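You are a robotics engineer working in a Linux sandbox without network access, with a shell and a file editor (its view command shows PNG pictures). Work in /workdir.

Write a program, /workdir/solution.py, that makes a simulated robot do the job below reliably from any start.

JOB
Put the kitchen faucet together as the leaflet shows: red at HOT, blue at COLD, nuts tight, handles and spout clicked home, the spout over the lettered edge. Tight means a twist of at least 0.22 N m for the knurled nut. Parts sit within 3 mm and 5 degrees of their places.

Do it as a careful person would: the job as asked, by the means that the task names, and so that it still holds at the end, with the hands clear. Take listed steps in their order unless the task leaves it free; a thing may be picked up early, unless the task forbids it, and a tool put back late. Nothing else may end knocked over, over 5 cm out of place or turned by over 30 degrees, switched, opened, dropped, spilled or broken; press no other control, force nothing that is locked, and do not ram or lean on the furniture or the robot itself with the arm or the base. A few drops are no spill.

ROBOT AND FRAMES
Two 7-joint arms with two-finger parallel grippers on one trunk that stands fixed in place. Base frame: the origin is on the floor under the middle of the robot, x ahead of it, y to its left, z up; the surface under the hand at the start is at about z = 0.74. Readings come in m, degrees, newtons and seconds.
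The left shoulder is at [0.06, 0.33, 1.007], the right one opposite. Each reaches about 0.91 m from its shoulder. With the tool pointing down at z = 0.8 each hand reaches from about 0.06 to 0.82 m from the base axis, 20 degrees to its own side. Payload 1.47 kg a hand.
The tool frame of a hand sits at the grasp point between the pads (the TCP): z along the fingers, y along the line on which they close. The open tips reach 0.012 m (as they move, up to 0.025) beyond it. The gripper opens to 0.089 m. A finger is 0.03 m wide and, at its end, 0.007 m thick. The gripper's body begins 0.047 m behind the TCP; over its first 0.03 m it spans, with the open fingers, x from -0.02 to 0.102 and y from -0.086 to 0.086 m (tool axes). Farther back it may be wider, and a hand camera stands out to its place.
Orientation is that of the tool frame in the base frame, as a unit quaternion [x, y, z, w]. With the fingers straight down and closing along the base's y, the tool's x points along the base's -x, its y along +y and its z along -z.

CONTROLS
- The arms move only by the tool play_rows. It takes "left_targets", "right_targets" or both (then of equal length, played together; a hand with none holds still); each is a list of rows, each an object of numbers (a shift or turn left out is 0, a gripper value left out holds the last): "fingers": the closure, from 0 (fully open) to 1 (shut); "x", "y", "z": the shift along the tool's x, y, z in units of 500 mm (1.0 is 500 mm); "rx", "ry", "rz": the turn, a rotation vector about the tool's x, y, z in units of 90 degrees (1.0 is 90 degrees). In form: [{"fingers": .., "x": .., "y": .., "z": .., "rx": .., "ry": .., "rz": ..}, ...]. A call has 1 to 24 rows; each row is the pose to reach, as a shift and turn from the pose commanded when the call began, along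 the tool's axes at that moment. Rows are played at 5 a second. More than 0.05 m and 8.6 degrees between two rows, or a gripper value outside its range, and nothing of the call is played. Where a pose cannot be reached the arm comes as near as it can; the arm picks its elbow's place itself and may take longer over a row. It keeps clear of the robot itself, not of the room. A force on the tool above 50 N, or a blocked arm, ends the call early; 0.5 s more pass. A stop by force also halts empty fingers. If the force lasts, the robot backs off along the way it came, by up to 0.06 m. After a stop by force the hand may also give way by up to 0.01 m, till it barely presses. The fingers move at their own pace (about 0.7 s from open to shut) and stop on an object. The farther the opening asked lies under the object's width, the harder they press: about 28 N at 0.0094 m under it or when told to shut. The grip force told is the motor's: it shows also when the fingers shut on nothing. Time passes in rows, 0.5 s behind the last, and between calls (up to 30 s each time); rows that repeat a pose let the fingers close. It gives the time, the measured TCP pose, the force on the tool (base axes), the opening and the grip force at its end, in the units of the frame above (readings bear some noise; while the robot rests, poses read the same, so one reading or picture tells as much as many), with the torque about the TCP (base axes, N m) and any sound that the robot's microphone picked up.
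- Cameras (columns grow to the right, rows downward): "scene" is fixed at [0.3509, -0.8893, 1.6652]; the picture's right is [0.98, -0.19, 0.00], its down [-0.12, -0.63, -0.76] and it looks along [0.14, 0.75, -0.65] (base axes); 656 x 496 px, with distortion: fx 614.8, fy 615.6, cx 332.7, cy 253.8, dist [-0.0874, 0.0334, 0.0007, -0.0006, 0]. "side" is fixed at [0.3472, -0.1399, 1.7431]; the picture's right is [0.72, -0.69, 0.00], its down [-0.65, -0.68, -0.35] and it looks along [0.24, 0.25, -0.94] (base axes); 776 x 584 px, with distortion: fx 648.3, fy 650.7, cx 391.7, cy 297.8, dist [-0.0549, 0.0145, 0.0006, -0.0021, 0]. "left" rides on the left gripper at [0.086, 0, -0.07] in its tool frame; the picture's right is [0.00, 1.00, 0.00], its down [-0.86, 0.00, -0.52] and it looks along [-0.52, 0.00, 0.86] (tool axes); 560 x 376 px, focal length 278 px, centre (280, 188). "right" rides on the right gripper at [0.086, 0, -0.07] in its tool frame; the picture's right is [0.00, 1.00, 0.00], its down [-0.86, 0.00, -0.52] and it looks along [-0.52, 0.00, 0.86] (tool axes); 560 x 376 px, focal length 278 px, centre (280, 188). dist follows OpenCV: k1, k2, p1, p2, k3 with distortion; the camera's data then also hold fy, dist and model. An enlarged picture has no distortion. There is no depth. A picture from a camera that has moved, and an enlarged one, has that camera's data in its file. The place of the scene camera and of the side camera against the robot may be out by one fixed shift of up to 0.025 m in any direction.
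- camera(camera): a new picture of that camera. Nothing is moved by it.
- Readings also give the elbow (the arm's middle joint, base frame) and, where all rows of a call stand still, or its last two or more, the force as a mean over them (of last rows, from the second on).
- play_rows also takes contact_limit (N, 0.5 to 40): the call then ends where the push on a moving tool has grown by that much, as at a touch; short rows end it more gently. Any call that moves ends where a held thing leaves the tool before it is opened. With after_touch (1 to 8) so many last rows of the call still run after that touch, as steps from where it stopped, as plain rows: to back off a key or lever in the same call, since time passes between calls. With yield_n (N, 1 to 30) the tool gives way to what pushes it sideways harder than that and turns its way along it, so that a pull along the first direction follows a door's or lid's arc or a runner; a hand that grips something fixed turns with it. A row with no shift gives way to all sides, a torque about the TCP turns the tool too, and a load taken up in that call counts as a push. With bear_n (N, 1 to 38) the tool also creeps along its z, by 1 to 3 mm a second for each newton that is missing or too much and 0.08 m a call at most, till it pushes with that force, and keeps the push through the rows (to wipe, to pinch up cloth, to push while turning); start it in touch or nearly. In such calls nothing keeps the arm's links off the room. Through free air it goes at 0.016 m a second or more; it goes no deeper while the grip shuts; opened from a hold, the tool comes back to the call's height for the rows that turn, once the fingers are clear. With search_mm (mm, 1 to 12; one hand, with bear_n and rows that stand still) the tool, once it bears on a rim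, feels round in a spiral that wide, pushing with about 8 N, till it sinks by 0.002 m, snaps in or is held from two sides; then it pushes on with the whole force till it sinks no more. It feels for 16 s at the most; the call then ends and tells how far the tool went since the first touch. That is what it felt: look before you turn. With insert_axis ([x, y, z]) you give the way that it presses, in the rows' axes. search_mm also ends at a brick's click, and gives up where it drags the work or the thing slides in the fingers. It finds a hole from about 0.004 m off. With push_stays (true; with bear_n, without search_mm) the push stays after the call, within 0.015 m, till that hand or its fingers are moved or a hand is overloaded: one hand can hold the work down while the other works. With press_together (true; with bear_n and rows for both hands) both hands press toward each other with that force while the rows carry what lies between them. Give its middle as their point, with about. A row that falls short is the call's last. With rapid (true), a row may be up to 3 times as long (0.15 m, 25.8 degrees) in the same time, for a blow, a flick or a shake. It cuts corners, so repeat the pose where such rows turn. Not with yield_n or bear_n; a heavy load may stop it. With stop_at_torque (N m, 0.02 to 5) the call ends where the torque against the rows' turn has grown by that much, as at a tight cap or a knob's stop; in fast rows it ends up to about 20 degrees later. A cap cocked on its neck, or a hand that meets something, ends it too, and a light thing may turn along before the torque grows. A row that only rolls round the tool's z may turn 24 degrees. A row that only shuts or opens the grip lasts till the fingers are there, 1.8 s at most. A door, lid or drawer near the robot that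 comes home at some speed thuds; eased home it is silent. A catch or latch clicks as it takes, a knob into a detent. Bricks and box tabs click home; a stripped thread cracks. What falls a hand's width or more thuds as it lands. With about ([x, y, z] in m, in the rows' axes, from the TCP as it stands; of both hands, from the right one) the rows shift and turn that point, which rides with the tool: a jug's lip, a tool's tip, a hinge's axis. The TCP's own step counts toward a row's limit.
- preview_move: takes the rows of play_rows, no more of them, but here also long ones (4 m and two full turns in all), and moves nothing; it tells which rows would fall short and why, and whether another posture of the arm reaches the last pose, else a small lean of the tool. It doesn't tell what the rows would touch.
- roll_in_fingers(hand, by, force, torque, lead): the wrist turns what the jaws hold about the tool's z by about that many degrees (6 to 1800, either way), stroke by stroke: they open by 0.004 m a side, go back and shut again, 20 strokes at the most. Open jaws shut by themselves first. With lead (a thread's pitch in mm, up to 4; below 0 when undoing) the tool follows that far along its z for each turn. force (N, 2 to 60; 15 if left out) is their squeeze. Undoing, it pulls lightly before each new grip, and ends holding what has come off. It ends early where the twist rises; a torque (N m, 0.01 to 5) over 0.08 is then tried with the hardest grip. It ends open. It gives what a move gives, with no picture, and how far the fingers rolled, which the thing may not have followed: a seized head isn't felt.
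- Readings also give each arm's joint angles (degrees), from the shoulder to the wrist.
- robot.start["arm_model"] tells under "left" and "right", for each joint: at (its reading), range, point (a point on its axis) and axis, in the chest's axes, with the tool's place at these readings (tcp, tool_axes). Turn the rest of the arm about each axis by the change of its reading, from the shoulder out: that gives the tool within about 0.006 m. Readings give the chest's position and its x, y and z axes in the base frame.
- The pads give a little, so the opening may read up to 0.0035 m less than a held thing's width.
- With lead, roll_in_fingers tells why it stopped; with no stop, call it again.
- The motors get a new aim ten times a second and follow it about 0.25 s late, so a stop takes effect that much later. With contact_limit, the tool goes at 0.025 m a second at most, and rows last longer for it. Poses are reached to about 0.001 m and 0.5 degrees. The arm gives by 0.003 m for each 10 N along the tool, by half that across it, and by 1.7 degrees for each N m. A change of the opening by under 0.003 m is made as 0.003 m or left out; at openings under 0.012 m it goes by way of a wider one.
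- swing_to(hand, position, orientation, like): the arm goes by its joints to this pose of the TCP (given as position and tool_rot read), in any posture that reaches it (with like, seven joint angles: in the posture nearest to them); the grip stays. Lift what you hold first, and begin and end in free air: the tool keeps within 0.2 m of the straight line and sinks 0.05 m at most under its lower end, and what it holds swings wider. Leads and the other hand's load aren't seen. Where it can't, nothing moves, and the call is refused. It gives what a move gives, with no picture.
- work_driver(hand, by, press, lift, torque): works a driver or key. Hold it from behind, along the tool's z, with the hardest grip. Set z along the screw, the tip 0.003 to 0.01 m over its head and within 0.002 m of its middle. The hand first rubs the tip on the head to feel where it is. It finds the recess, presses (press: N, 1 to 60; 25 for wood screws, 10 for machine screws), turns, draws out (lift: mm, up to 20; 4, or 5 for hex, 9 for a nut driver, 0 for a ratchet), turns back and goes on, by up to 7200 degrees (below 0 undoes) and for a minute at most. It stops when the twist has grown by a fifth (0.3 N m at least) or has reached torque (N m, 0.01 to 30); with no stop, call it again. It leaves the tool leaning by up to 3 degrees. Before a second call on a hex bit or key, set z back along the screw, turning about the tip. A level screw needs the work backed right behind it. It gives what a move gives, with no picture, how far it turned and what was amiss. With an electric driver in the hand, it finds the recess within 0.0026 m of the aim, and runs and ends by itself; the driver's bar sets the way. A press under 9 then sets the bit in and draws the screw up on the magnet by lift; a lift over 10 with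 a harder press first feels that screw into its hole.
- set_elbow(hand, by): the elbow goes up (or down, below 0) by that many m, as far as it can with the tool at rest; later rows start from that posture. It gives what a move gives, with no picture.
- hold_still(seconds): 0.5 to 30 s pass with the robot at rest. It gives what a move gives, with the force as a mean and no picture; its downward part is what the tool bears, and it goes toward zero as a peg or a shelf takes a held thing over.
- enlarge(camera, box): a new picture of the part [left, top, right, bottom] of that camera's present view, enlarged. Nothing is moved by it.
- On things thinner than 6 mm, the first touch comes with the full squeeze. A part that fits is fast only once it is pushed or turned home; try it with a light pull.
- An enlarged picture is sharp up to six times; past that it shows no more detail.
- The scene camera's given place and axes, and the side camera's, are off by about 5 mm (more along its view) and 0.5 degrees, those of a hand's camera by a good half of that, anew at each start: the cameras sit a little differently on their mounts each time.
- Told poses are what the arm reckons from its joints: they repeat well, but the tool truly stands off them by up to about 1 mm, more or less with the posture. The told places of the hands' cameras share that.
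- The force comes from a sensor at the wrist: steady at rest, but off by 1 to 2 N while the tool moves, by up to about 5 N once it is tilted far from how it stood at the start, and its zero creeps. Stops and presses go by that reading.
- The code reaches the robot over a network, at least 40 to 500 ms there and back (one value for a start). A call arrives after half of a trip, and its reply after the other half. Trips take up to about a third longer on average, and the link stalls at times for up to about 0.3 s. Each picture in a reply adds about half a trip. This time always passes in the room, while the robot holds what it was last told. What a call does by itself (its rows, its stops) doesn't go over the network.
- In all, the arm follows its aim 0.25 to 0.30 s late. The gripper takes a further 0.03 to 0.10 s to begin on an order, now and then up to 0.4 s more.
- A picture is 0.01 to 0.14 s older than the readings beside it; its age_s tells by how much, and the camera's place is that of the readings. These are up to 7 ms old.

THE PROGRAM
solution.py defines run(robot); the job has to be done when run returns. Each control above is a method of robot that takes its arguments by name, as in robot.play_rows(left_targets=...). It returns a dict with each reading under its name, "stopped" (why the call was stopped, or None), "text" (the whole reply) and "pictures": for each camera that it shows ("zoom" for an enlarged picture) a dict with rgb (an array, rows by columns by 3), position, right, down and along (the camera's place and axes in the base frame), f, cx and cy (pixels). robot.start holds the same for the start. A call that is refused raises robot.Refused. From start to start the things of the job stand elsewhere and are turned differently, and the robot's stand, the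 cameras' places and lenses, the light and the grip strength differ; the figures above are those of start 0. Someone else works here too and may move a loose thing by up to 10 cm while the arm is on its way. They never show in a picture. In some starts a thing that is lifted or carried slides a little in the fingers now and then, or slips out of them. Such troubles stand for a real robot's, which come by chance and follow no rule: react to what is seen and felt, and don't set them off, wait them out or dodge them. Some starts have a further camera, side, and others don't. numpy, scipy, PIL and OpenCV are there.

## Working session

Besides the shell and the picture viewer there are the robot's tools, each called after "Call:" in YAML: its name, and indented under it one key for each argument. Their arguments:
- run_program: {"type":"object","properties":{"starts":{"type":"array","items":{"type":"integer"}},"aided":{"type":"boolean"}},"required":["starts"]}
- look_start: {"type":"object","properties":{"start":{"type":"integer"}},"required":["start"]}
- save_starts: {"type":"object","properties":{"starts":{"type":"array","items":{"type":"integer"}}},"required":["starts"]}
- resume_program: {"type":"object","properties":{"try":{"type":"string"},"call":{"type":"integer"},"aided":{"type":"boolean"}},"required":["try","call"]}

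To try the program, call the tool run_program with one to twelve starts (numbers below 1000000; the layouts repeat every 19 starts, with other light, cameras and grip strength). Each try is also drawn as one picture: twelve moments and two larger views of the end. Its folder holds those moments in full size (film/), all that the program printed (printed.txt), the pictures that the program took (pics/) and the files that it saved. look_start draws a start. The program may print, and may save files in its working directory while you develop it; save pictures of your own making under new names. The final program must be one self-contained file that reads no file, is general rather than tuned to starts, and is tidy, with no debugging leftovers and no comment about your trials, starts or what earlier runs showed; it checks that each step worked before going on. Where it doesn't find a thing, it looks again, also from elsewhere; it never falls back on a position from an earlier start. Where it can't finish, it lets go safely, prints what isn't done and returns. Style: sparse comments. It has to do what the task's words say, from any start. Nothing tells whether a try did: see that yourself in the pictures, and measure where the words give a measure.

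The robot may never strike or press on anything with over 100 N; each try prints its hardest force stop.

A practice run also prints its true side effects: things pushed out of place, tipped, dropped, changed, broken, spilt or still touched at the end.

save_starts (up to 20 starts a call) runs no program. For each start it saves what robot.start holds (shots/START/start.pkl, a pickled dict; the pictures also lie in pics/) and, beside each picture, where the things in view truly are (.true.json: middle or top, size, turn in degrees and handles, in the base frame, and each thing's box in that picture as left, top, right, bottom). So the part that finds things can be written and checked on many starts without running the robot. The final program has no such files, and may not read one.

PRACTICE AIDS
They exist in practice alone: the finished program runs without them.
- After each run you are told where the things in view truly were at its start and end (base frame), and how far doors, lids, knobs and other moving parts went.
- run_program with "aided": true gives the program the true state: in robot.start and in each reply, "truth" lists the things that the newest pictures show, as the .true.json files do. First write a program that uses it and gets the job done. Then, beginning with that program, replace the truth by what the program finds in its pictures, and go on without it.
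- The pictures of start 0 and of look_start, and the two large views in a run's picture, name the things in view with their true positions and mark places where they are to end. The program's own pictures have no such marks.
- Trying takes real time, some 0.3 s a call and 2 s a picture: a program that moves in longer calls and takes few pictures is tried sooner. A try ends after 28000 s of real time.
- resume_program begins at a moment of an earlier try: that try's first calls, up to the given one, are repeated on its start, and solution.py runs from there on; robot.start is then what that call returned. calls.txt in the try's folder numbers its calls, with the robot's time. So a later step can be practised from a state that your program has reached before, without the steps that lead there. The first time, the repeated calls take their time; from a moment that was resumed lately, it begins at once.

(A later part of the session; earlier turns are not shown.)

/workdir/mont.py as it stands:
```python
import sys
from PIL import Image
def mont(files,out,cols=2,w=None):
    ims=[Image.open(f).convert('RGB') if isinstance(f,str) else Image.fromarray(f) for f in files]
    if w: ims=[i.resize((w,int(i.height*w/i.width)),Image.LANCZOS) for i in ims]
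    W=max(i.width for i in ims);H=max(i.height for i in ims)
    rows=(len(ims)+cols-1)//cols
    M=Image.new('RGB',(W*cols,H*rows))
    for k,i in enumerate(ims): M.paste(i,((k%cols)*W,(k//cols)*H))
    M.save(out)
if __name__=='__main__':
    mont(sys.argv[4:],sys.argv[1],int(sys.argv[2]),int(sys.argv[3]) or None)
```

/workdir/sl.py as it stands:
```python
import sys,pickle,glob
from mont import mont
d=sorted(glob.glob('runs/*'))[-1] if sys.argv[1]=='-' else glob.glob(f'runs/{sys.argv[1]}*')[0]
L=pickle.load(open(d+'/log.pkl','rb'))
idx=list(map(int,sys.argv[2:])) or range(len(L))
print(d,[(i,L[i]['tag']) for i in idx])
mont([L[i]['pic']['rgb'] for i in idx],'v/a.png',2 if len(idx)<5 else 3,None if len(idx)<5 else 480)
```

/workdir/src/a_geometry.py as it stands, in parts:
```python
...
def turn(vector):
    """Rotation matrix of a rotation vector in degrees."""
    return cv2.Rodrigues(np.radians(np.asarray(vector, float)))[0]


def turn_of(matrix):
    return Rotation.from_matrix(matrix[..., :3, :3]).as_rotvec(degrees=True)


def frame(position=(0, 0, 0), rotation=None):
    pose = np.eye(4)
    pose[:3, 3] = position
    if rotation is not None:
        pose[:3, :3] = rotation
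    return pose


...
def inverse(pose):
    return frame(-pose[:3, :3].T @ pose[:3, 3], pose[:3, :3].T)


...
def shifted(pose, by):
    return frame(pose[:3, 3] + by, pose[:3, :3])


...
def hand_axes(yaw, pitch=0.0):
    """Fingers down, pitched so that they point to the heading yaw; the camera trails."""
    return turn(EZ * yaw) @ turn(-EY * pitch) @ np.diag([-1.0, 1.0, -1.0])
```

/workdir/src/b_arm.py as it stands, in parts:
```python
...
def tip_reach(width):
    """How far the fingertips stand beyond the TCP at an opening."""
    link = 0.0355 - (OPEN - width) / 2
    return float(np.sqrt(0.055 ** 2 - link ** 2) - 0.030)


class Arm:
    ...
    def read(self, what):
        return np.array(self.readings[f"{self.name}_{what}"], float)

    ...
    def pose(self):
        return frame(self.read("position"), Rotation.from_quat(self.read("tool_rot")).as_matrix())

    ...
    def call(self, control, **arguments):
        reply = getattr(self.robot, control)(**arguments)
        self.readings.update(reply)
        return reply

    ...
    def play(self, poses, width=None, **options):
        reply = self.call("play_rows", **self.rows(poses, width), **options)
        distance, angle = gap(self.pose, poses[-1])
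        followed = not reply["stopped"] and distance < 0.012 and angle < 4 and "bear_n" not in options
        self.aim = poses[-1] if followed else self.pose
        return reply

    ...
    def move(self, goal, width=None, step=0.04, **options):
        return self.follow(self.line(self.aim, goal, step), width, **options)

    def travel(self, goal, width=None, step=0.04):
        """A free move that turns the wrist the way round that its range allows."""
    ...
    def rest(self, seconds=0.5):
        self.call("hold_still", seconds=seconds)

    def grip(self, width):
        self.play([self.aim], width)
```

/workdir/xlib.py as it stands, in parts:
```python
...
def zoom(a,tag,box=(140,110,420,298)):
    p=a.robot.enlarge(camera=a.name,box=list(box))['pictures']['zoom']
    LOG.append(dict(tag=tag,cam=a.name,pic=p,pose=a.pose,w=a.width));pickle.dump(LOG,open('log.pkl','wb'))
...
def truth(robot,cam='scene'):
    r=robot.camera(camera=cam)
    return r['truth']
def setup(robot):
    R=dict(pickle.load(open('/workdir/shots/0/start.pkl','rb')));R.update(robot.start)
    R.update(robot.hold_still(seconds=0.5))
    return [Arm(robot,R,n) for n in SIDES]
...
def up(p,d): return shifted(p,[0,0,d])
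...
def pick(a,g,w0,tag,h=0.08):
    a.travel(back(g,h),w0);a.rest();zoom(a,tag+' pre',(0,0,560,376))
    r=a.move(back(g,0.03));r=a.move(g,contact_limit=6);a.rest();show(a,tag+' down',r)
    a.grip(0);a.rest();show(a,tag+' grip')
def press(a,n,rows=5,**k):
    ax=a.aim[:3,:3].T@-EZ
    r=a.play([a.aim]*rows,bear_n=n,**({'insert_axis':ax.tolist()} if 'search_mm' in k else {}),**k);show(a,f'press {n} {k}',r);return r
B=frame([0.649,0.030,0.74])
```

Call:
resume_program:
  try: "012_start0"
  call: 19
  aided: true

```text
start 0: the program ran to its end; ended at 88 s after 35 calls; force stops 0; side effects: none; picture: runs/013_start0/film.png
truly, at the start (base frame, m): deck plate middle [0.537, 0.049, 0.748], turned -94.0 degrees; hot cartridge middle [0.535, 0.218, 0.768], turned -162.0 degrees; cold cartridge middle [0.782, 0.248, 0.768], turned -164.0 degrees; spout collar middle [0.415, 0.086, 0.752], turned 124.0 degrees; knurled nut middle [0.481, 0.282, 0.75], turned -178.0 degrees; red capped handle middle [0.448, -0.128, 0.757], turned -95.0 degrees; knurled nut middle [0.439, 0.205, 0.75], turned -66.0 degrees; blue capped handle middle [0.506, -0.202, 0.757], turned 180.0 degrees; faucet spout middle [0.579, -0.085, 0.779], turned 58.0 degrees
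truly, at the end (base frame, m): deck plate middle [0.537, 0.049, 0.748], turned -94.0 degrees; hot cartridge middle [0.535, 0.218, 0.768], turned -162.0 degrees; cold cartridge middle [0.782, 0.248, 0.768], turned -164.0 degrees; spout collar middle [0.415, 0.086, 0.752], turned 124.0 degrees; knurled nut middle [0.481, 0.282, 0.75], turned -178.0 degrees; red capped handle middle [0.448, -0.128, 0.757], turned -95.0 degrees; knurled nut middle [0.439, 0.205, 0.75], turned -66.0 degrees; blue capped handle middle [0.506, -0.202, 0.757], turned 180.0 degrees; faucet spout middle [0.698, -0.243, 0.837], turned -4.0 degrees; faucet leaflet middle [0.875, -0.029, 0.873], turned -80.0 degrees; folded blue t-shirt middle [0.612, -0.45, 0.769], turned -89.0 degrees; folded blue t-shirt middle [0.607, -0.448, 0.749], turned -91.0 degrees
w the measured one'}
ght_elbow: [0.2581, -0.4618, 1.185]
right joints allow a turn about the tool's z of: [130.0, -320.0]
the right tool went since the first touch: [0.0049, -0.0033, -0.0265]
chest position: [0.0001, 0.0001, 1.007]
chest axes: [[1.0, 0.0, 0.0], [0.0, 1.0, 0.0], [0.0, 0.0, 1.0]]
stopped in row 5 (right hand): it sank and bears again, or is held from two sides; the commanded pose is now the measured one
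press 10 {} t 51.1 p [ 0.6902 -0.1999  0.8459] F [-6.5 -3.7  5.7] T [-0.07  0.32  0.1 ] w 0.018 g 27.8 {"right joints allow a turn about the tool's z of": [130.0, -320.0]}
{"name": "faucet spout", "centre": [0.698, -0.24, 0.838], "size": [0.039, 0.13, 0.195], "yaw": -4.0, "tilt": 1, "foot_top_z": [0.74, 0.936]}
{"name": "faucet spout", "centre": [0.698, -0.243, 0.837], "size": [0.039, 0.13, 0.195], "yaw": -4.0, "tilt": 2, "foot_top_z": [0.737, 0.936]}
plate down t 71.4 p [0.5409 0.0482 0.7976] F [-1.4 -0.5  1. ] T [-0.03 -0.06  0.02] w 0.0748 g 0.0 {'stopped': "stopped in row 1 (left hand): the force on the tool changed by as much as was asked; the commanded pose now lies on the row's line, as far along as the tool got", "left joints allow a turn about the tool's z of": [150.0, -270.0], 'stopped in row 1 (left hand)': "the force on the tool changed by as much as was asked; the commanded pose now lies on the row's line, as far along as the tool got"}
plate grip t 74.5 p [0.5413 0.0482 0.7969] F [-0.1  0.4  0. ] T [-0.07  0.    0.01] w 0.0 g 22.4 {}
lift t 77.2 p [0.5378 0.0491 0.8749] F [ 0.2 -0.2 -0.5] T [0.03 0.02 0.  ] w 0.0 g 22.1 {}
{"name": "deck plate", "centre": [0.537, 0.049, 0.748], "size": [0.26, 0.054, 0.016], "yaw": -94.0, "tilt": 0, "foot_top_z": [0.74, 0.756]}
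{"name": "deck plate", "centre": [0.537, 0.049, 0.748], "size": [0.26, 0.054, 0.016], "yaw": -94.0, "tilt": 0, "foot_top_z": [0.74, 0.756]}
plate down t 86.2 p [0.6495 0.0298 0.8544] F [ 0.2  0.  -0.2] T [0.01 0.05 0.  ] w 0.0 g 22.2 {'stopped': "stopped in row 1 (left hand): the force on the tool changed by as much as was asked; the commanded pose now lies on the row's line, as far along as the tool got", "left joints allow a turn about the tool's z of": [130.0, -250.0], 'stopped in row 1 (left hand)': "the force on the tool changed by as much as was asked; the commanded pose now lies on the row's line, as far along as the tool got"}
{"name": "deck plate", "centre": [0.537, 0.049, 0.748], "size": [0.26, 0.054, 0.016], "yaw": -94.0, "tilt": 0, "foot_top_z": [0.74, 0.756]}
```

```bash
cd /workdir && grep -n "" runs/013_start0/calls.txt | cut -c1-110 | sed -n 18,36p; cat >> xlib.py <<'E'
def T(robot,key): 
    t={(t['name'],*t['centre'],t['yaw'],t['tilt'],*t['foot_top_z']) for c in('side','scene') for t in truth(robot,c) if key in t['name']}
    print(*t,sep='\n')
def show(a,tag,r=None):
    R=a.readings
    extra={k:v for k,v in (r or {}).items() if not re.match('left_|right_|chest|clock|text|pictures|truth|arm_model|stopped in|.* joints allow',k) and v is not None}
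    if 'stopped' in extra: extra['stopped']=extra['stopped'].split('; the commanded')[0][8:]
    print(tag,'t',R['clock'],'p',a.pose[:3,3],'F',a.read('force'),'T',a.read('torque'),'w',a.width,'g',a.read('grip_force'),extra or '')
E
cat > exp.py <<'E'
def run(robot):
    L,R=setup(robot)
    yaw=-4+90
    c=np.array([0.537,0.049,0.74]);u=turn(EZ*-4)@EY
    g=frame(c-u*0.05+[0,0,0.006+tip_reach(0.054)],hand_axes(yaw))
    pick(L,g,0.064,'plate')
    H=inverse(g)@frame(c,turn(EZ*-4))
    L.move(up(g,0.11));L.rest();show(L,'lift');T(robot,'plate')
    goal=up(B,0.05)@inverse(H)
    L.travel(up(goal,0.055));L.rest();zoom(L,'plate over',(0,0,560,376));T(robot,'plate')
    r=L.move(up(goal,-0.004),contact_limit=5);L.rest();show(L,'plate down',r);T(robot,'plate');zoom(L,'plate down',(0,0,560,376))
    L.grip(0.075);L.move(up(L.aim,0.12));L.rest();T(robot,'plate')
    g=frame([0.535,0.218,0.74+0.034+tip_reach(0.01)],hand_axes(0))
    pick(L,g,0.035,'cart')
    H=inverse(g)@frame([0.535,0.218,0.74])
    L.move(up(g,0.11));L.rest();show(L,'lift');T(robot,'hot')
    goal=B@frame([0,0.1016,0.09-0.028])@inverse(H)
    L.travel(up(goal,0.04));L.rest();zoom(L,'cart over',(140,130,420,318));T(robot,'hot')
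    r=L.move(up(goal,-0.004),contact_limit=5);L.rest();show(L,'cart down',r);T(robot,'hot');zoom(L,'cart down',(140,130,420,318))
E
```

```text
18:18 29.0 s enlarge
19:19 29.6 s camera
20:20 31.2 s hold_still
21:21 33.1 s play_rows
22:22 34.5 s hold_still
23:23 48.2 s play_rows
24:24 51.1 s play_rows
25:25 51.5 s camera
26:26 52.0 s camera
27:27 54.4 s play_rows
28:28 56.6 s play_rows
29:29 57.9 s hold_still
30:30 58.3 s camera
31:31 58.9 s camera
32:32 61.9 s play_rows
33:33 65.3 s play_rows
34:34 66.6 s hold_still
35:35 67.0 s enlarge
36:36 68.5 s play_rows
```

Call:
resume_program:
  try: "013_start0"
  call: 32
  aided: true

```text
start 0: the program ran to its end; ended at 129 s after 50 calls; force stops 0; side effects: fc cartridge hot is still touched; picture: runs/014_start0/film.png
truly, at the start (base frame, m): deck plate middle [0.537, 0.049, 0.748], turned -94.0 degrees; hot cartridge middle [0.535, 0.218, 0.768], turned -162.0 degrees; cold cartridge middle [0.782, 0.248, 0.768], turned -164.0 degrees; spout collar middle [0.415, 0.086, 0.752], turned 124.0 degrees; knurled nut middle [0.481, 0.282, 0.75], turned -178.0 degrees; red capped handle middle [0.448, -0.128, 0.757], turned -95.0 degrees; knurled nut middle [0.439, 0.205, 0.75], turned -66.0 degrees; blue capped handle middle [0.506, -0.202, 0.757], turned 180.0 degrees; faucet spout middle [0.579, -0.085, 0.779], turned 58.0 degrees
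truly, at the end (base frame, m): deck plate middle [0.65, 0.03, 0.798], turned -90.0 degrees; hot cartridge middle [0.65, 0.131, 0.854], turned -162.0 degrees; cold cartridge middle [0.782, 0.248, 0.768], turned -164.0 degrees; spout collar middle [0.415, 0.086, 0.752], turned 124.0 degrees; knurled nut middle [0.481, 0.282, 0.75], turned -178.0 degrees; red capped handle middle [0.448, -0.128, 0.757], turned -95.0 degrees; knurled nut middle [0.439, 0.205, 0.75], turned -66.0 degrees; blue capped handle middle [0.506, -0.202, 0.757], turned 180.0 degrees; faucet spout middle [0.698, -0.243, 0.837], turned -4.0 degrees; faucet leaflet middle [0.875, -0.029, 0.873], turned -80.0 degrees; folded blue t-shirt middle [0.612, -0.45, 0.769], turned -89.0 degrees; folded blue t-shirt middle [0.607, -0.448, 0.749], turned -91.0 degrees
plate down t 75.2 p [ 0.5342 -0.0011  0.7691] F [ 0.1  0.1 -0.4] T [-0.01  0.03  0.  ] w 0.0639 g 0.0 
plate grip t 78.7 p [ 0.5339 -0.0012  0.7682] F [-0.4  0.2 -0.2] T [0.18 0.   0.11] w 0.0541 g 27.4 
lift t 81.8 p [ 0.5336 -0.0009  0.8786] F [ 0.   0.3 -2.7] T [-0.16  0.01  0.  ] w 0.0541 g 27.6 
('deck plate', 0.537, 0.049, 0.858, -94.0, 0, 0.85, 0.866)
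('deck plate', 0.649, 0.03, 0.853, -90.0, 0, 0.845, 0.861)
plate down t 92.5 p [ 0.6501 -0.0202  0.8185] F [ 0.2  0.1 -2.3] T [-0.13  0.03  0.01] w 0.0541 g 27.9 {'stopped': 'in row 2 (left hand): the force on the tool changed by as much as was asked'}
('deck plate', 0.65, 0.03, 0.798, -90.0, 0, 0.79, 0.806)
('deck plate', 0.65, 0.03, 0.798, -90.0, 0, 0.79, 0.806)
cart down t 111.5 p [0.5348 0.2176 0.7982] F [-0.1  0.3 -0.9] T [-0.05  0.    0.  ] w 0.0355 g 0.0 
cart grip t 114.4 p [0.5347 0.2176 0.7981] F [-0.2 -0.1 -1. ] T [ 0.01 -0.02  0.  ] w 0.01 g 27.9 
lift t 117.3 p [0.5338 0.2176 0.908 ] F [-0.1  0.4 -0.6] T [-0.05 -0.01  0.  ] w 0.01 g 28.2 
('hot cartridge', 0.535, 0.217, 0.878, -162.0, 0, 0.85, 0.906)
('hot cartridge', 0.649, 0.131, 0.87, -162.0, 0, 0.842, 0.898)
cart down t 126.7 p [0.6493 0.132  0.8843] F [ 2.  -0.3 -3.1] T [-0.03 -0.07  0.03] w 0.01 g 28.0 {'stopped': 'in row 2 (left hand): the force on the tool changed by as much as was asked'}
('hot cartridge', 0.65, 0.131, 0.854, -162.0, 0, 0.826, 0.882)
```

```bash
cd /workdir && cat $(ls -d runs/* | tail -1)/printed.txt | head -12; python sl.py -
```

```text
plate down t 75.2 p [ 0.5342 -0.0011  0.7691] F [ 0.1  0.1 -0.4] T [-0.01  0.03  0.  ] w 0.0639 g 0.0 
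plate grip t 78.7 p [ 0.5339 -0.0012  0.7682] F [-0.4  0.2 -0.2] T [0.18 0.   0.11] w 0.0541 g 27.4 
lift t 81.8 p [ 0.5336 -0.0009  0.8786] F [ 0.   0.3 -2.7] T [-0.16  0.01  0.  ] w 0.0541 g 27.6 
('deck plate', 0.537, 0.049, 0.858, -94.0, 0, 0.85, 0.866)
('deck plate', 0.649, 0.03, 0.853, -90.0, 0, 0.845, 0.861)
plate down t 92.5 p [ 0.6501 -0.0202  0.8185] F [ 0.2  0.1 -2.3] T [-0.13  0.03  0.01] w 0.0541 g 27.9 {'stopped': 'in row 2 (left hand): the force on the tool changed by as much as was asked'}
('deck plate', 0.65, 0.03, 0.798, -90.0, 0, 0.79, 0.806)
('deck plate', 0.65, 0.03, 0.798, -90.0, 0, 0.79, 0.806)
cart down t 111.5 p [0.5348 0.2176 0.7982] F [-0.1  0.3 -0.9] T [-0.05  0.    0.  ] w 0.0355 g 0.0 
cart grip t 114.4 p [0.5347 0.2176 0.7981] F [-0.2 -0.1 -1. ] T [ 0.01 -0.02  0.  ] w 0.01 g 27.9 
lift t 117.3 p [0.5338 0.2176 0.908 ] F [-0.1  0.4 -0.6] T [-0.05 -0.01  0.  ] w 0.01 g 28.2 
('hot cartridge', 0.535, 0.217, 0.878, -162.0, 0, 0.85, 0.906)
runs/014_start0 [(0, 'plate pre'), (1, 'plate over'), (2, 'plate down'), (3, 'cart pre'), (4, 'cart over'), (5, 'cart down')]
```

```bash
cd /workdir && wc -l runs/014_start0/calls.txt; cat > exp.py <<'E'
def run(robot):
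    L,R=setup(robot)
    for n in(6,12,20):
        press(L,n,10);T(robot,'hot')
    zoom(L,'cart in',(140,130,420,318))
    L.grip(0.03);L.move(up(L.aim,0.09));L.rest();T(robot,'hot')
    c=[0.481,0.282,0.74]
    g=frame(np.array(c)+[0,0,0.004+tip_reach(0.042)],hand_axes(0))
    pick(L,g,0.062,'nut')
    H=inverse(g)@frame(c)
    L.move(up(g,0.135));L.rest();show(L,'lift');T(robot,'nut')
    goal=B@frame([0.0005,0.1016,0.09-0.012])@inverse(H)
    L.travel(up(goal,0.048));L.rest();zoom(L,'nut over',(140,130,420,318))
    r=L.move(up(goal,-0.004),contact_limit=4);L.rest();show(L,'nut down',r);T(robot,'nut');zoom(L,'nut down',(140,130,420,318))
    press(L,5,5);T(robot,'nut')
    for k in range(4):
        r=robot.roll_in_fingers(hand='left',by=720,force=25,torque=0.3,lead=1.5);L.readings.update(r);L.aim=L.pose
        show(L,'roll',r);T(robot,'nut')
        if r['stopped']: break
    zoom(L,'nut tight',(140,130,420,318))
E
```

```text
82 runs/014_start0/calls.txt
```

Call:
resume_program:
  try: "014_start0"
  call: 82
  aided: true

```text
start 0: the program ran to its end; ended at 198 s after 43 calls; force stops 0; side effects: fc cartridge hot is still touched; picture: runs/015_start0/film.png
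truly, at the start (base frame, m): deck plate middle [0.537, 0.049, 0.748], turned -94.0 degrees; hot cartridge middle [0.535, 0.218, 0.768], turned -162.0 degrees; cold cartridge middle [0.782, 0.248, 0.768], turned -164.0 degrees; spout collar middle [0.415, 0.086, 0.752], turned 124.0 degrees; knurled nut middle [0.481, 0.282, 0.75], turned -178.0 degrees; red capped handle middle [0.448, -0.128, 0.757], turned -95.0 degrees; knurled nut middle [0.439, 0.205, 0.75], turned -66.0 degrees; blue capped handle middle [0.506, -0.202, 0.757], turned 180.0 degrees; faucet spout middle [0.579, -0.085, 0.779], turned 58.0 degrees
truly, at the end (base frame, m): deck plate middle [0.65, 0.03, 0.798], turned -90.0 degrees; hot cartridge middle [0.652, 0.134, 0.848], turned -166.0 degrees; cold cartridge middle [0.782, 0.248, 0.768], turned -164.0 degrees; spout collar middle [0.415, 0.086, 0.752], turned 124.0 degrees; knurled nut middle [0.61, 0.141, 0.811], turned -93.0 degrees; red capped handle middle [0.448, -0.128, 0.757], turned -95.0 degrees; knurled nut middle [0.439, 0.205, 0.75], turned -66.0 degrees; blue capped handle middle [0.506, -0.202, 0.757], turned 180.0 degrees; faucet spout middle [0.698, -0.243, 0.837], turned -4.0 degrees; faucet leaflet middle [0.875, -0.029, 0.873], turned -80.0 degrees; folded blue t-shirt middle [0.612, -0.45, 0.769], turned -89.0 degrees; folded blue t-shirt middle [0.607, -0.448, 0.749], turned -91.0 degrees
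press 6 {} t 132.7 p [0.6492 0.1319 0.8839] F [-0.7  1.7  5.8] T [0.   0.03 0.02] w 0.01 g 27.9 
('hot cartridge', 0.65, 0.131, 0.854, -162.0, 0, 0.826, 0.882)
press 12 {} t 136.8 p [0.6495 0.132  0.8813] F [-3.3  2.7 10.7] T [0.04 0.09 0.02] w 0.01 g 27.4 
('hot cartridge', 0.65, 0.131, 0.851, -162.0, 0, 0.823, 0.879)
press 20 {} t 140.8 p [0.651  0.1318 0.8775] F [-2.8  3.9 17.8] T [0.13 0.08 0.01] w 0.01 g 27.9 
('hot cartridge', 0.651, 0.131, 0.847, -163.0, 3, 0.819, 0.876)
('hot cartridge', 0.651, 0.131, 0.847, -163.0, 3, 0.818, 0.876)
('hot cartridge', 0.651, 0.131, 0.847, -163.0, 3, 0.818, 0.876)
nut down t 157.5 p [0.4807 0.2836 0.7689] F [-0.7  0.4 -0.7] T [-0.06 -0.11  0.01] w 0.0624 g 0.1 
nut grip t 161.0 p [0.4807 0.2836 0.769 ] F [-0.4  0.6 -0.2] T [-0.04 -0.04  0.  ] w 0.042 g 27.5 
lift t 164.9 p [0.4813 0.2832 0.9037] F [-0.6  0.2 -1.5] T [-0.03 -0.07  0.01] w 0.042 g 27.8 
('knurled nut', 0.482, 0.283, 0.884, -177.0, 0, 0.874, 0.894)
('knurled nut', 0.439, 0.205, 0.75, -66.0, 0, 0.74, 0.76)
nut down t 173.1 p [0.6455 0.1403 0.8917] F [-5.6  2.9  1.6] T [-0.03  0.03 -0.03] w 0.0405 g 27.9 {'stopped': 'in row 1 (left hand): the force on the tool changed by as much as was asked'}
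('knurled nut', 0.635, 0.14, 0.875, -165.0, 11, 0.86, 0.889)
('knurled nut', 0.439, 0.205, 0.75, -66.0, 0, 0.74, 0.76)
press 5 {} t 176.7 p [0.6454 0.1402 0.8901] F [-6.8  4.4  3.4] T [-0.04  0.02 -0.03] w 0.0405 g 27.8 
('knurled nut', 0.635, 0.14, 0.873, -165.0, 11, 0.858, 0.888)
('knurled nut', 0.635, 0.14, 0.873, -165.0, 11, 0.859, 0.888)
('knurled nut', 0.439, 0.205, 0.75, -66.0, 0, 0.74, 0.76)
roll t 195.8 p [0.6445 0.1363 0.8882] F [-0.8 -0.1 -0.5] T [-0.16 -0.1   0.  ] w 0.0104 g 28.2 {'stopped': ' shut on nothing', 'fingers rolled': 0.0, 'strokes': 0}
('knurled nut', 0.61, 0.141, 0.811, -93.0, 90, 0.789, 0.833)
('knurled nut', 0.439, 0.205, 0.75, -66.0, 0, 0.74, 0.76)
```

```bash
cd /workdir && cat $(ls -d runs/* | tail -1)/printed.txt | head -22; python sl.py -
```

```text
press 6 {} t 132.7 p [0.6492 0.1319 0.8839] F [-0.7  1.7  5.8] T [0.   0.03 0.02] w 0.01 g 27.9 
('hot cartridge', 0.65, 0.131, 0.854, -162.0, 0, 0.826, 0.882)
press 12 {} t 136.8 p [0.6495 0.132  0.8813] F [-3.3  2.7 10.7] T [0.04 0.09 0.02] w 0.01 g 27.4 
('hot cartridge', 0.65, 0.131, 0.851, -162.0, 0, 0.823, 0.879)
press 20 {} t 140.8 p [0.651  0.1318 0.8775] F [-2.8  3.9 17.8] T [0.13 0.08 0.01] w 0.01 g 27.9 
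('hot cartridge', 0.651, 0.131, 0.847, -163.0, 3, 0.819, 0.876)
('hot cartridge', 0.651, 0.131, 0.847, -163.0, 3, 0.818, 0.876)
('hot cartridge', 0.651, 0.131, 0.847, -163.0, 3, 0.818, 0.876)
nut down t 157.5 p [0.4807 0.2836 0.7689] F [-0.7  0.4 -0.7] T [-0.06 -0.11  0.01] w 0.0624 g 0.1 
nut grip t 161.0 p [0.4807 0.2836 0.769 ] F [-0.4  0.6 -0.2] T [-0.04 -0.04  0.  ] w 0.042 g 27.5 
lift t 164.9 p [0.4813 0.2832 0.9037] F [-0.6  0.2 -1.5] T [-0.03 -0.07  0.01] w 0.042 g 27.8 
('knurled nut', 0.482, 0.283, 0.884, -177.0, 0, 0.874, 0.894)
('knurled nut', 0.439, 0.205, 0.75, -66.0, 0, 0.74, 0.76)
nut down t 173.1 p [0.6455 0.1403 0.8917] F [-5.6  2.9  1.6] T [-0.03  0.03 -0.03] w 0.0405 g 27.9 {'stopped': 'in row 1 (left hand): the force on the tool changed by as much as was asked'}
('knurled nut', 0.635, 0.14, 0.875, -165.0, 11, 0.86, 0.889)
('knurled nut', 0.439, 0.205, 0.75, -66.0, 0, 0.74, 0.76)
press 5 {} t 176.7 p [0.6454 0.1402 0.8901] F [-6.8  4.4  3.4] T [-0.04  0.02 -0.03] w 0.0405 g 27.8 
('knurled nut', 0.635, 0.14, 0.873, -165.0, 11, 0.858, 0.888)
('knurled nut', 0.635, 0.14, 0.873, -165.0, 11, 0.859, 0.888)
('knurled nut', 0.439, 0.205, 0.75, -66.0, 0, 0.74, 0.76)
roll t 195.8 p [0.6445 0.1363 0.8882] F [-0.8 -0.1 -0.5] T [-0.16 -0.1   0.  ] w 0.0104 g 28.2 {'stopped': ' shut on nothing', 'fingers rolled': 0.0, 'strokes': 0}
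('knurled nut', 0.61, 0.141, 0.811, -93.0, 90, 0.789, 0.833)
runs/015_start0 [(0, 'cart in'), (1, 'nut pre'), (2, 'nut over'), (3, 'nut down'), (4, 'nut tight')]
```

```bash
cd /workdir && cat > exp.py <<'E'
def run(robot):
    L,R=setup(robot)
    p0=L.pose;aim=L.aim
    for k in range(24):
        F=L.read('force');e=p0[:3,3]-L.pose[:3,3]
        p0=shifted(p0,[F[0]*0.0001,F[1]*0.0001,0])
        aim=shifted(aim,[e[0]*0.7+F[0]*0.0001,e[1]*0.7+F[1]*0.0001,-0.002])
        r=L.play([aim]*3);show(L,f'aim {aim[:3,3]}',r)
        if k%4==3: T(robot,'hot')
        if r['stopped'] or L.read('force')[2]>38: break
    T(robot,'hot')
E
```

```text
(no output)
```

Call:
resume_program:
  try: "014_start0"
  call: 82
  aided: true

```text
start 0: the program ran to its end; ended at 167 s after 33 calls; force stops 0; side effects: fc cartridge hot is still touched; picture: runs/016_start0/film.png
truly, at the start (base frame, m): deck plate middle [0.537, 0.049, 0.748], turned -94.0 degrees; hot cartridge middle [0.535, 0.218, 0.768], turned -162.0 degrees; cold cartridge middle [0.782, 0.248, 0.768], turned -164.0 degrees; spout collar middle [0.415, 0.086, 0.752], turned 124.0 degrees; knurled nut middle [0.481, 0.282, 0.75], turned -178.0 degrees; red capped handle middle [0.448, -0.128, 0.757], turned -95.0 degrees; knurled nut middle [0.439, 0.205, 0.75], turned -66.0 degrees; blue capped handle middle [0.506, -0.202, 0.757], turned 180.0 degrees; faucet spout middle [0.579, -0.085, 0.779], turned 58.0 degrees
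truly, at the end (base frame, m): deck plate middle [0.65, 0.03, 0.798], turned -90.0 degrees; hot cartridge middle [0.65, 0.132, 0.83], turned -163.0 degrees; cold cartridge middle [0.782, 0.248, 0.768], turned -164.0 degrees; spout collar middle [0.415, 0.086, 0.752], turned 124.0 degrees; knurled nut middle [0.481, 0.282, 0.75], turned -178.0 degrees; red capped handle middle [0.448, -0.128, 0.757], turned -95.0 degrees; knurled nut middle [0.439, 0.205, 0.75], turned -66.0 degrees; blue capped handle middle [0.506, -0.202, 0.757], turned 180.0 degrees; faucet spout middle [0.698, -0.243, 0.837], turned -4.0 degrees; faucet leaflet middle [0.875, -0.029, 0.873], turned -80.0 degrees; folded blue t-shirt middle [0.612, -0.45, 0.769], turned -89.0 degrees; folded blue t-shirt middle [0.607, -0.448, 0.749], turned -91.0 degrees
 0.884 ] F [-0.4  1.2  4.8] T [-0.01  0.04  0.01] w 0.01 g 27.7 
aim [0.6504 0.1322 0.878 ] t 134.3 p [0.6495 0.1319 0.8839] F [-1.9  2.   7.8] T [0.   0.11 0.02] w 0.01 g 28.2 
aim [0.6505 0.1325 0.876 ] t 135.9 p [0.6497 0.1321 0.8825] F [-2.4  2.2  8.2] T [0.03 0.05 0.  ] w 0.01 g 27.8 
('hot cartridge', 0.65, 0.132, 0.852, -162.0, 0, 0.824, 0.88)
aim [0.6502 0.1329 0.874 ] t 138.6 p [0.6497 0.132  0.8812] F [-1.5  1.5  8.6] T [0.07 0.02 0.02] w 0.01 g 28.1 
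aim [0.6498 0.1335 0.872 ] t 140.1 p [0.6497 0.132  0.8812] F [-2.9  1.4 11.4] T [0.03 0.02 0.03] w 0.01 g 28.3 
aim [0.6492 0.1341 0.87  ] t 141.6 p [0.6494 0.1321 0.8811] F [-2.1  1.1 13.5] T [0.08 0.   0.01] w 0.01 g 27.7 
aim [0.6487 0.1347 0.868 ] t 143.1 p [0.6494 0.1322 0.8809] F [-3.   1.1 15.7] T [-0.02  0.01  0.01] w 0.01 g 28.1 
('hot cartridge', 0.65, 0.132, 0.851, -162.0, 0, 0.823, 0.879)
aim [0.6479 0.1354 0.866 ] t 145.8 p [0.649  0.1334 0.8669] F [ 0.1 -1.  15.6] T [-0.15 -0.1   0.  ] w 0.01 g 27.8 
aim [0.6475 0.135  0.864 ] t 147.3 p [0.6488 0.1336 0.8651] F [ 0.6 -1.3 16.1] T [-0.08 -0.07  0.  ] w 0.01 g 28.2 
aim [0.6473 0.1345 0.862 ] t 148.9 p [0.6489 0.1333 0.8628] F [ 0.4 -1.2 16.2] T [-0.09 -0.08  0.01] w 0.01 g 27.9 
aim [0.6471 0.134  0.86  ] t 150.4 p [0.6487 0.1332 0.8609] F [ 0.5 -0.5 15.6] T [-0.02 -0.07  0.01] w 0.01 g 27.8 
('hot cartridge', 0.65, 0.133, 0.831, -162.0, 1, 0.803, 0.859)
aim [0.647  0.1337 0.858 ] t 153.1 p [0.6486 0.1331 0.8602] F [-0.6  0.2 17.9] T [-0.04 -0.07  0.01] w 0.01 g 28.3 
aim [0.647  0.1334 0.856 ] t 154.6 p [0.6487 0.1331 0.8602] F [-2.2  1.  20.9] T [0.   0.01 0.03] w 0.01 g 28.0 
aim [0.6467 0.1332 0.854 ] t 156.1 p [0.6486 0.133  0.8601] F [-1.5  2.  23.3] T [0.02 0.03 0.02] w 0.01 g 27.6 
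aim [0.6463 0.1332 0.852 ] t 157.7 p [0.6487 0.1329 0.8599] F [-2.8  1.7 25.8] T [0.01 0.01 0.04] w 0.01 g 27.7 
('hot cartridge', 0.65, 0.132, 0.83, -163.0, 0, 0.802, 0.858)
aim [0.6457 0.1335 0.85  ] t 160.3 p [0.6487 0.133  0.8598] F [-1.7  1.  26.8] T [ 0.06 -0.04  0.04] w 0.01 g 28.7 
aim [0.6449 0.1337 0.848 ] t 161.8 p [0.649  0.1331 0.8581] F [-0.1  0.8 28.1] T [ 0.07 -0.03  0.02] w 0.01 g 28.0 
aim [0.644  0.1339 0.846 ] t 163.4 p [0.649  0.1331 0.8581] F [ 1.1  0.4 30.2] T [0.12 0.03 0.01] w 0.01 g 27.5 
aim [0.6432 0.1341 0.844 ] t 164.9 p [0.6491 0.133  0.8579] F [ 3.2  1.6 46.2] T [ 0.09 -0.1   0.  ] w 0.01 g 27.3 
('hot cartridge', 0.65, 0.132, 0.83, -163.0, 0, 0.802, 0.858)
('hot cartridge', 0.65, 0.132, 0.83, -163.0, 0, 0.802, 0.858)
```

```bash
cd /workdir && python - <<'E'
s=open('src/b_arm.py').read()
s=s.replace('''        distance, angle = gap(self.pose, poses[-1])
        followed = not reply["stopped"] and distance < 0.012 and angle < 4 and "bear_n" not in options
        self.aim = poses[-1] if followed else self.pose
''','''        self.aim = self.pose if reply["stopped"] or "bear_n" in options else poses[-1]
''')
open('src/b_arm.py','w').write(s)
E
cat >> xlib.py <<'E'
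def push(a,zero,limit,step=0.003,stop=None,n=40):
    ref=a.pose
    for k in range(n):
        F=a.read('force')-zero
        ref=shifted(ref,[F[0]*0.0001,F[1]*0.0001,0])
        e=ref[:3,3]-a.pose[:3,3];rot=turn_of(ref[:3,:3]@a.pose[:3,:3].T)
        aim=frame(a.aim[:3,3]+[e[0]*0.8,e[1]*0.8,-step],turn(rot*0.8)@a.aim[:3,:3])
        r=a.play([aim]*3);show(a,f'off {(aim[:3,3]-a.pose[:3,3])/MM} {turn_of(aim[:3,:3]@a.pose[:3,:3].T).round(1)}',r)
        if r['stopped'] or a.read('force')[2]-zero[2]>limit: break
    a.move(a.pose,step=0.01);a.rest();show(a,'relaxed')
def roll(a,**k):
    r=a.call('roll_in_fingers',hand=a.name,**k);a.aim=a.pose;show(a,f'roll {k}',r);return r
E
cat > exp.py <<'E'
def run(robot):
    L,R=setup(robot)
    push(L,np.array([-0.1,0.4,-0.6]),27);T(robot,'hot')
    zoom(L,'cart in',(140,130,420,318))
    L.grip(0.03);L.move(up(L.aim,0.09));L.rest();T(robot,'hot')
    c=[0.481,0.282,0.74]
    g=frame(np.array(c)+[0,0,0.004+tip_reach(0.042)],hand_axes(0))
    pick(L,g,0.062,'nut')
    H=inverse(L.pose)@frame(c)
    L.move(up(g,0.135));L.rest();show(L,'lift');T(robot,'nut')
    goal=B@frame([0.0005,0.1022,0.09-0.012])@inverse(H)
    L.travel(up(goal,0.048));L.rest();zoom(L,'nut over',(140,130,420,318));T(robot,'nut')
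    r=L.move(up(goal,-0.004),contact_limit=4);L.rest();show(L,'nut down',r);T(robot,'nut');zoom(L,'nut down',(140,130,420,318))
    for k in range(4):
        r=roll(L,by=720,force=25,torque=0.3,lead=1.5);T(robot,'nut')
        if r['stopped']: break
    zoom(L,'nut tight',(140,130,420,318))
E
```

```text
(no output)
```

Call:
resume_program:
  try: "014_start0"
  call: 82
  aided: true

```text
start 0: the program ran to its end; ended at 298 s after 56 calls; force stops 0; side effects: none; picture: runs/017_start0/film.png
truly, at the start (base frame, m): deck plate middle [0.537, 0.049, 0.748], turned -94.0 degrees; hot cartridge middle [0.535, 0.218, 0.768], turned -162.0 degrees; cold cartridge middle [0.782, 0.248, 0.768], turned -164.0 degrees; spout collar middle [0.415, 0.086, 0.752], turned 124.0 degrees; knurled nut middle [0.481, 0.282, 0.75], turned -178.0 degrees; red capped handle middle [0.448, -0.128, 0.757], turned -95.0 degrees; knurled nut middle [0.439, 0.205, 0.75], turned -66.0 degrees; blue capped handle middle [0.506, -0.202, 0.757], turned 180.0 degrees; faucet spout middle [0.579, -0.085, 0.779], turned 58.0 degrees
truly, at the end (base frame, m): deck plate middle [0.65, 0.03, 0.798], turned -90.0 degrees; hot cartridge middle [0.65, 0.132, 0.83], turned -162.0 degrees; cold cartridge middle [0.782, 0.248, 0.768], turned -164.0 degrees; spout collar middle [0.415, 0.086, 0.752], turned 124.0 degrees; knurled nut middle [0.65, 0.132, 0.827], turned 180.0 degrees; red capped handle middle [0.448, -0.128, 0.757], turned -95.0 degrees; knurled nut middle [0.439, 0.205, 0.75], turned -66.0 degrees; blue capped handle middle [0.506, -0.202, 0.757], turned 180.0 degrees; faucet spout middle [0.698, -0.243, 0.837], turned -4.0 degrees; faucet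 leaflet middle [0.875, -0.029, 0.873], turned -80.0 degrees; folded blue t-shirt middle [0.612, -0.45, 0.769], turned -89.0 degrees; folded blue t-shirt middle [0.607, -0.448, 0.749], turned -91.0 degrees
 ] [0.5 1.1 0. ] t 146.6 p [0.6488 0.1326 0.8653] F [ 2.1 -1.2 14.7] T [-0.15 -0.15  0.01] w 0.01 g 28.4 
off [ -2.744   3.784 -15.2  ] [0.5 1.2 0.1] t 148.1 p [0.6488 0.1328 0.8632] F [ 1.4 -1.1 16.2] T [-0.11 -0.14  0.  ] w 0.01 g 28.1 
off [ -2.736   3.556 -14.9  ] [0.4 1.1 0.2] t 149.7 p [0.649  0.1329 0.8599] F [-0.7 -0.7 18.2] T [-0.03 -0.06  0.01] w 0.01 g 27.7 
off [ -2.636   3.26  -17.9  ] [0.2 1.1 0.3] t 151.2 p [0.6489 0.1329 0.8599] F [-3.6  1.5 22.4] T [-0.01 -0.01  0.02] w 0.01 g 28.1 
off [ -2.836   3.052 -20.8  ] [0.  1.2 0.3] t 152.7 p [0.6489 0.1329 0.8598] F [-3.8  2.  26.4] T [-0.02 -0.01  0.03] w 0.01 g 27.7 
off [ -3.532   2.972 -22.   ] [0.4 1.3 0.3] t 154.3 p [0.6491 0.1329 0.858 ] F [-3.4  1.6 27.2] T [0.18 0.03 0.02] w 0.01 g 26.8 
relaxed t 157.2 p [0.649  0.1328 0.858 ] F [ 4.4 -0.2 -2.5] T [ 0.06 -0.09  0.01] w 0.01 g 27.9 
('hot cartridge', 0.65, 0.132, 0.83, -162.0, 0, 0.802, 0.858)
('hot cartridge', 0.65, 0.132, 0.83, -162.0, 0, 0.802, 0.858)
nut down t 175.4 p [0.4795 0.2819 0.7693] F [-0.4  0.3 -0.4] T [-0.04 -0.05  0.  ] w 0.0624 g 0.1 
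nut grip t 178.7 p [0.4795 0.2819 0.7693] F [-0.4 -0.1 -0.4] T [-0.02 -0.07  0.  ] w 0.042 g 28.1 
lift t 181.8 p [0.4798 0.2814 0.9038] F [-0.5  0.1 -1.5] T [ 0.   -0.07 -0.01] w 0.042 g 28.6 
('knurled nut', 0.482, 0.281, 0.884, -178.0, 0, 0.874, 0.894)
('knurled nut', 0.439, 0.205, 0.75, -66.0, 0, 0.74, 0.76)
('knurled nut', 0.439, 0.205, 0.75, -66.0, 0, 0.74, 0.76)
('knurled nut', 0.649, 0.131, 0.878, -178.0, 0, 0.868, 0.888)
nut down t 193.4 p [0.6475 0.1324 0.8521] F [ 2.3 -0.5 -1.3] T [ 0.03 -0.1   0.  ] w 0.0417 g 27.8 {'stopped': 'in row 2 (left hand): the force on the tool changed by as much as was asked'}
('knurled nut', 0.65, 0.132, 0.833, -176.0, 0, 0.823, 0.842)
('knurled nut', 0.439, 0.205, 0.75, -66.0, 0, 0.74, 0.76)
roll {'by': 720, 'force': 25, 'torque': 0.3, 'lead': 1.5} t 248.3 p [0.6499 0.1324 0.847 ] F [-0.6 -0.1 -0.4] T [ 0.   -0.08  0.  ] w 0.0632 g 0.0 {'fingers rolled': 720.0, 'strokes': 5}
('knurled nut', 0.65, 0.132, 0.829, -176.0, 0, 0.819, 0.838)
('knurled nut', 0.439, 0.205, 0.75, -66.0, 0, 0.74, 0.76)
roll {'by': 720, 'force': 25, 'torque': 0.3, 'lead': 1.5} t 296.0 p [0.651  0.1321 0.8459] F [-0.6 -0.4  0.2] T [ 0.06 -0.09  0.  ] w 0.0632 g 0.0 {'stopped': 't at the wrist rose to the torque asked for', 'fingers rolled': 372.0, 'strokes': 5}
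('knurled nut', 0.65, 0.132, 0.827, 180.0, 0, 0.817, 0.836)
('knurled nut', 0.439, 0.205, 0.75, -66.0, 0, 0.74, 0.76)
```

```bash
cd /workdir && cat $(ls -d runs/* | tail -1)/printed.txt | head -18; python sl.py -
```

```text
off [ 0.368 -0.016 -3.   ] [-0.   0.2 -0. ] t 131.3 p [0.6492 0.132  0.884 ] F [1.8 0.3 2.1] T [-0.01 -0.04  0.01] w 0.01 g 27.9 
off [ 0.648  0.06  -5.9  ] [-0.1  0.2 -0. ] t 132.8 p [0.6494 0.1319 0.8839] F [-1.8  1.8  7.5] T [0.04 0.12 0.01] w 0.01 g 27.7 
off [ 0.532  0.328 -6.6  ] [-0.2  0.2 -0. ] t 134.3 p [0.6497 0.1318 0.8816] F [-2.6  2.5  8.5] T [0.01 0.07 0.01] w 0.01 g 28.1 
off [ 0.376  0.644 -9.2  ] [-0.3  0.3 -0. ] t 135.9 p [0.6496 0.1319 0.8812] F [-2.8  2.4 11.1] T [0.05 0.07 0.01] w 0.01 g 27.8 
off [ -0.316   1.04  -12.1  ] [-0.   0.2 -0.1] t 137.4 p [0.6499 0.132  0.8811] F [-4.3  3.5 15.7] T [0.1  0.11 0.01] w 0.01 g 28.1 
off [ -1.384   1.304 -13.4  ] [ 0.4  0.3 -0.1] t 139.0 p [0.65   0.1324 0.8794] F [-3.3  2.7 16.9] T [0.04 0.14 0.01] w 0.01 g 27.6 
off [ -1.688   2.332 -13.2  ] [ 0.3  0.8 -0.1] t 140.5 p [0.649  0.1319 0.8762] F [ 0.   0.3 15. ] T [ 0.02 -0.13  0.01] w 0.01 g 27.5 
off [ -2.584   2.852 -13.6  ] [ 0.4  0.8 -0.1] t 142.0 p [0.6494 0.1323 0.8736] F [ 1.  -0.1 15.4] T [-0.09 -0.14  0.02] w 0.01 g 28.2 
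off [ -2.612   3.212 -13.7  ] [ 0.5  0.9 -0.1] t 143.5 p [0.6487 0.1325 0.8707] F [ 1.6 -0.1 15.1] T [-0.13 -0.17  0.  ] w 0.01 g 27.9 
off [ -2.744   3.572 -13.8  ] [ 0.6  1.  -0.1] t 145.1 p [0.6488 0.1325 0.8678] F [ 0.2  0.4 15.8] T [-0.09 -0.09  0.01] w 0.01 g 28.0 
off [ -2.832   3.832 -14.3  ] [0.5 1.1 0. ] t 146.6 p [0.6488 0.1326 0.8653] F [ 2.1 -1.2 14.7] T [-0.15 -0.15  0.01] w 0.01 g 28.4 
off [ -2.744   3.784 -15.2  ] [0.5 1.2 0.1] t 148.1 p [0.6488 0.1328 0.8632] F [ 1.4 -1.1 16.2] T [-0.11 -0.14  0.  ] w 0.01 g 28.1 
off [ -2.736   3.556 -14.9  ] [0.4 1.1 0.2] t 149.7 p [0.649  0.1329 0.8599] F [-0.7 -0.7 18.2] T [-0.03 -0.06  0.01] w 0.01 g 27.7 
off [ -2.636   3.26  -17.9  ] [0.2 1.1 0.3] t 151.2 p [0.6489 0.1329 0.8599] F [-3.6  1.5 22.4] T [-0.01 -0.01  0.02] w 0.01 g 28.1 
off [ -2.836   3.052 -20.8  ] [0.  1.2 0.3] t 152.7 p [0.6489 0.1329 0.8598] F [-3.8  2.  26.4] T [-0.02 -0.01  0.03] w 0.01 g 27.7 
off [ -3.532   2.972 -22.   ] [0.4 1.3 0.3] t 154.3 p [0.6491 0.1329 0.858 ] F [-3.4  1.6 27.2] T [0.18 0.03 0.02] w 0.01 g 26.8 
relaxed t 157.2 p [0.649  0.1328 0.858 ] F [ 4.4 -0.2 -2.5] T [ 0.06 -0.09  0.01] w 0.01 g 27.9 
('hot cartridge', 0.65, 0.132, 0.83, -162.0, 0, 0.802, 0.858)
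runs/017_start0 [(0, 'cart in'), (1, 'nut pre'), (2, 'nut over'), (3, 'nut down'), (4, 'nut tight')]
```

```bash
cd /workdir && wc -l runs/017_start0/calls.txt; tail -4 runs/017_start0/calls.txt; python - <<'E'
s=open('xlib.py').read()
s=s.replace("""show(a,f'off {(aim[:3,3]-a.pose[:3,3])/MM} {turn_of(aim[:3,:3]@a.pose[:3,:3].T).round(1)}',r)""","""print('  z',a.pose[2,3],'F',a.read('force')-zero,r['stopped'] or '',r.get('sound',''),[l for l in r['text'].split('\\n') if 'click' in l or 'heard' in l])""")
open('xlib.py','w').write(s)
E
cat > exp.py <<'E'
def run(robot):
    L,R=setup(robot)
    L.move(up(L.aim,0.07));L.rest()
    c=[0.448,-0.128,0.74]
    g=frame(np.array(c)+[0,0,0.015+tip_reach(0.045)],hand_axes(-5+45))
    pick(L,g,0.066,'handle')
    H=inverse(L.pose)@frame(c,turn(EZ*-5))
    L.move(up(g,0.13));L.rest();show(L,'lift');T(robot,'red cap')
    goal=B@frame([0.0005,0.1022,0.1])@inverse(H)
    L.travel(up(goal,0.026));L.rest();zoom(L,'handle over',(140,130,420,318));T(robot,'red cap');zero=L.read('force')
    r=L.move(up(goal,-0.004),contact_limit=4);L.rest();show(L,'handle down',r);T(robot,'red cap')
    push(L,zero,30,n=16);T(robot,'red cap');zoom(L,'handle down',(140,130,420,318))
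    L.grip(0.066);L.move(up(L.aim,0.04));L.grip(0);L.rest();zero=L.read('force');T(robot,'red cap')
    r=L.move(up(L.aim,-0.04),contact_limit=4);L.rest();show(L,'cap',r)
    push(L,zero,40,n=16);T(robot,'red cap')
    L.move(up(L.aim,0.06))
    c=[0.415,0.086,0.74]
    g=frame(np.array(c)+[0,0,0.008+tip_reach(0.041)],hand_axes(0))
    pick(L,g,0.062,'collar')
    H=inverse(L.pose)@frame(c)
    L.move(up(g,0.12));L.rest();show(L,'lift')
    goal=B@frame([0.0005,0,0.066])@inverse(H)
    L.travel(up(goal,0.05));L.move(up(goal,0.032));L.rest();zoom(L,'collar over',(140,130,420,318));T(robot,'collar');zero=L.read('force')
    r=L.move(up(goal,-0.004),contact_limit=4);L.rest();show(L,'collar down',r);T(robot,'collar')
    push(L,zero,12,n=10);T(robot,'collar')
    L.grip(0.06);L.move(up(L.aim,0.1));T(robot,'collar');zoom(L,'collar',(0,0,560,376))
    L.travel(frame([0.4,0.4,1.05],hand_axes(40)))
E
```

```text
138 runs/017_start0/calls.txt
135 296.0 s roll_in_fingers
136 296.4 s camera
137 297.0 s camera
138 297.6 s enlarge
```

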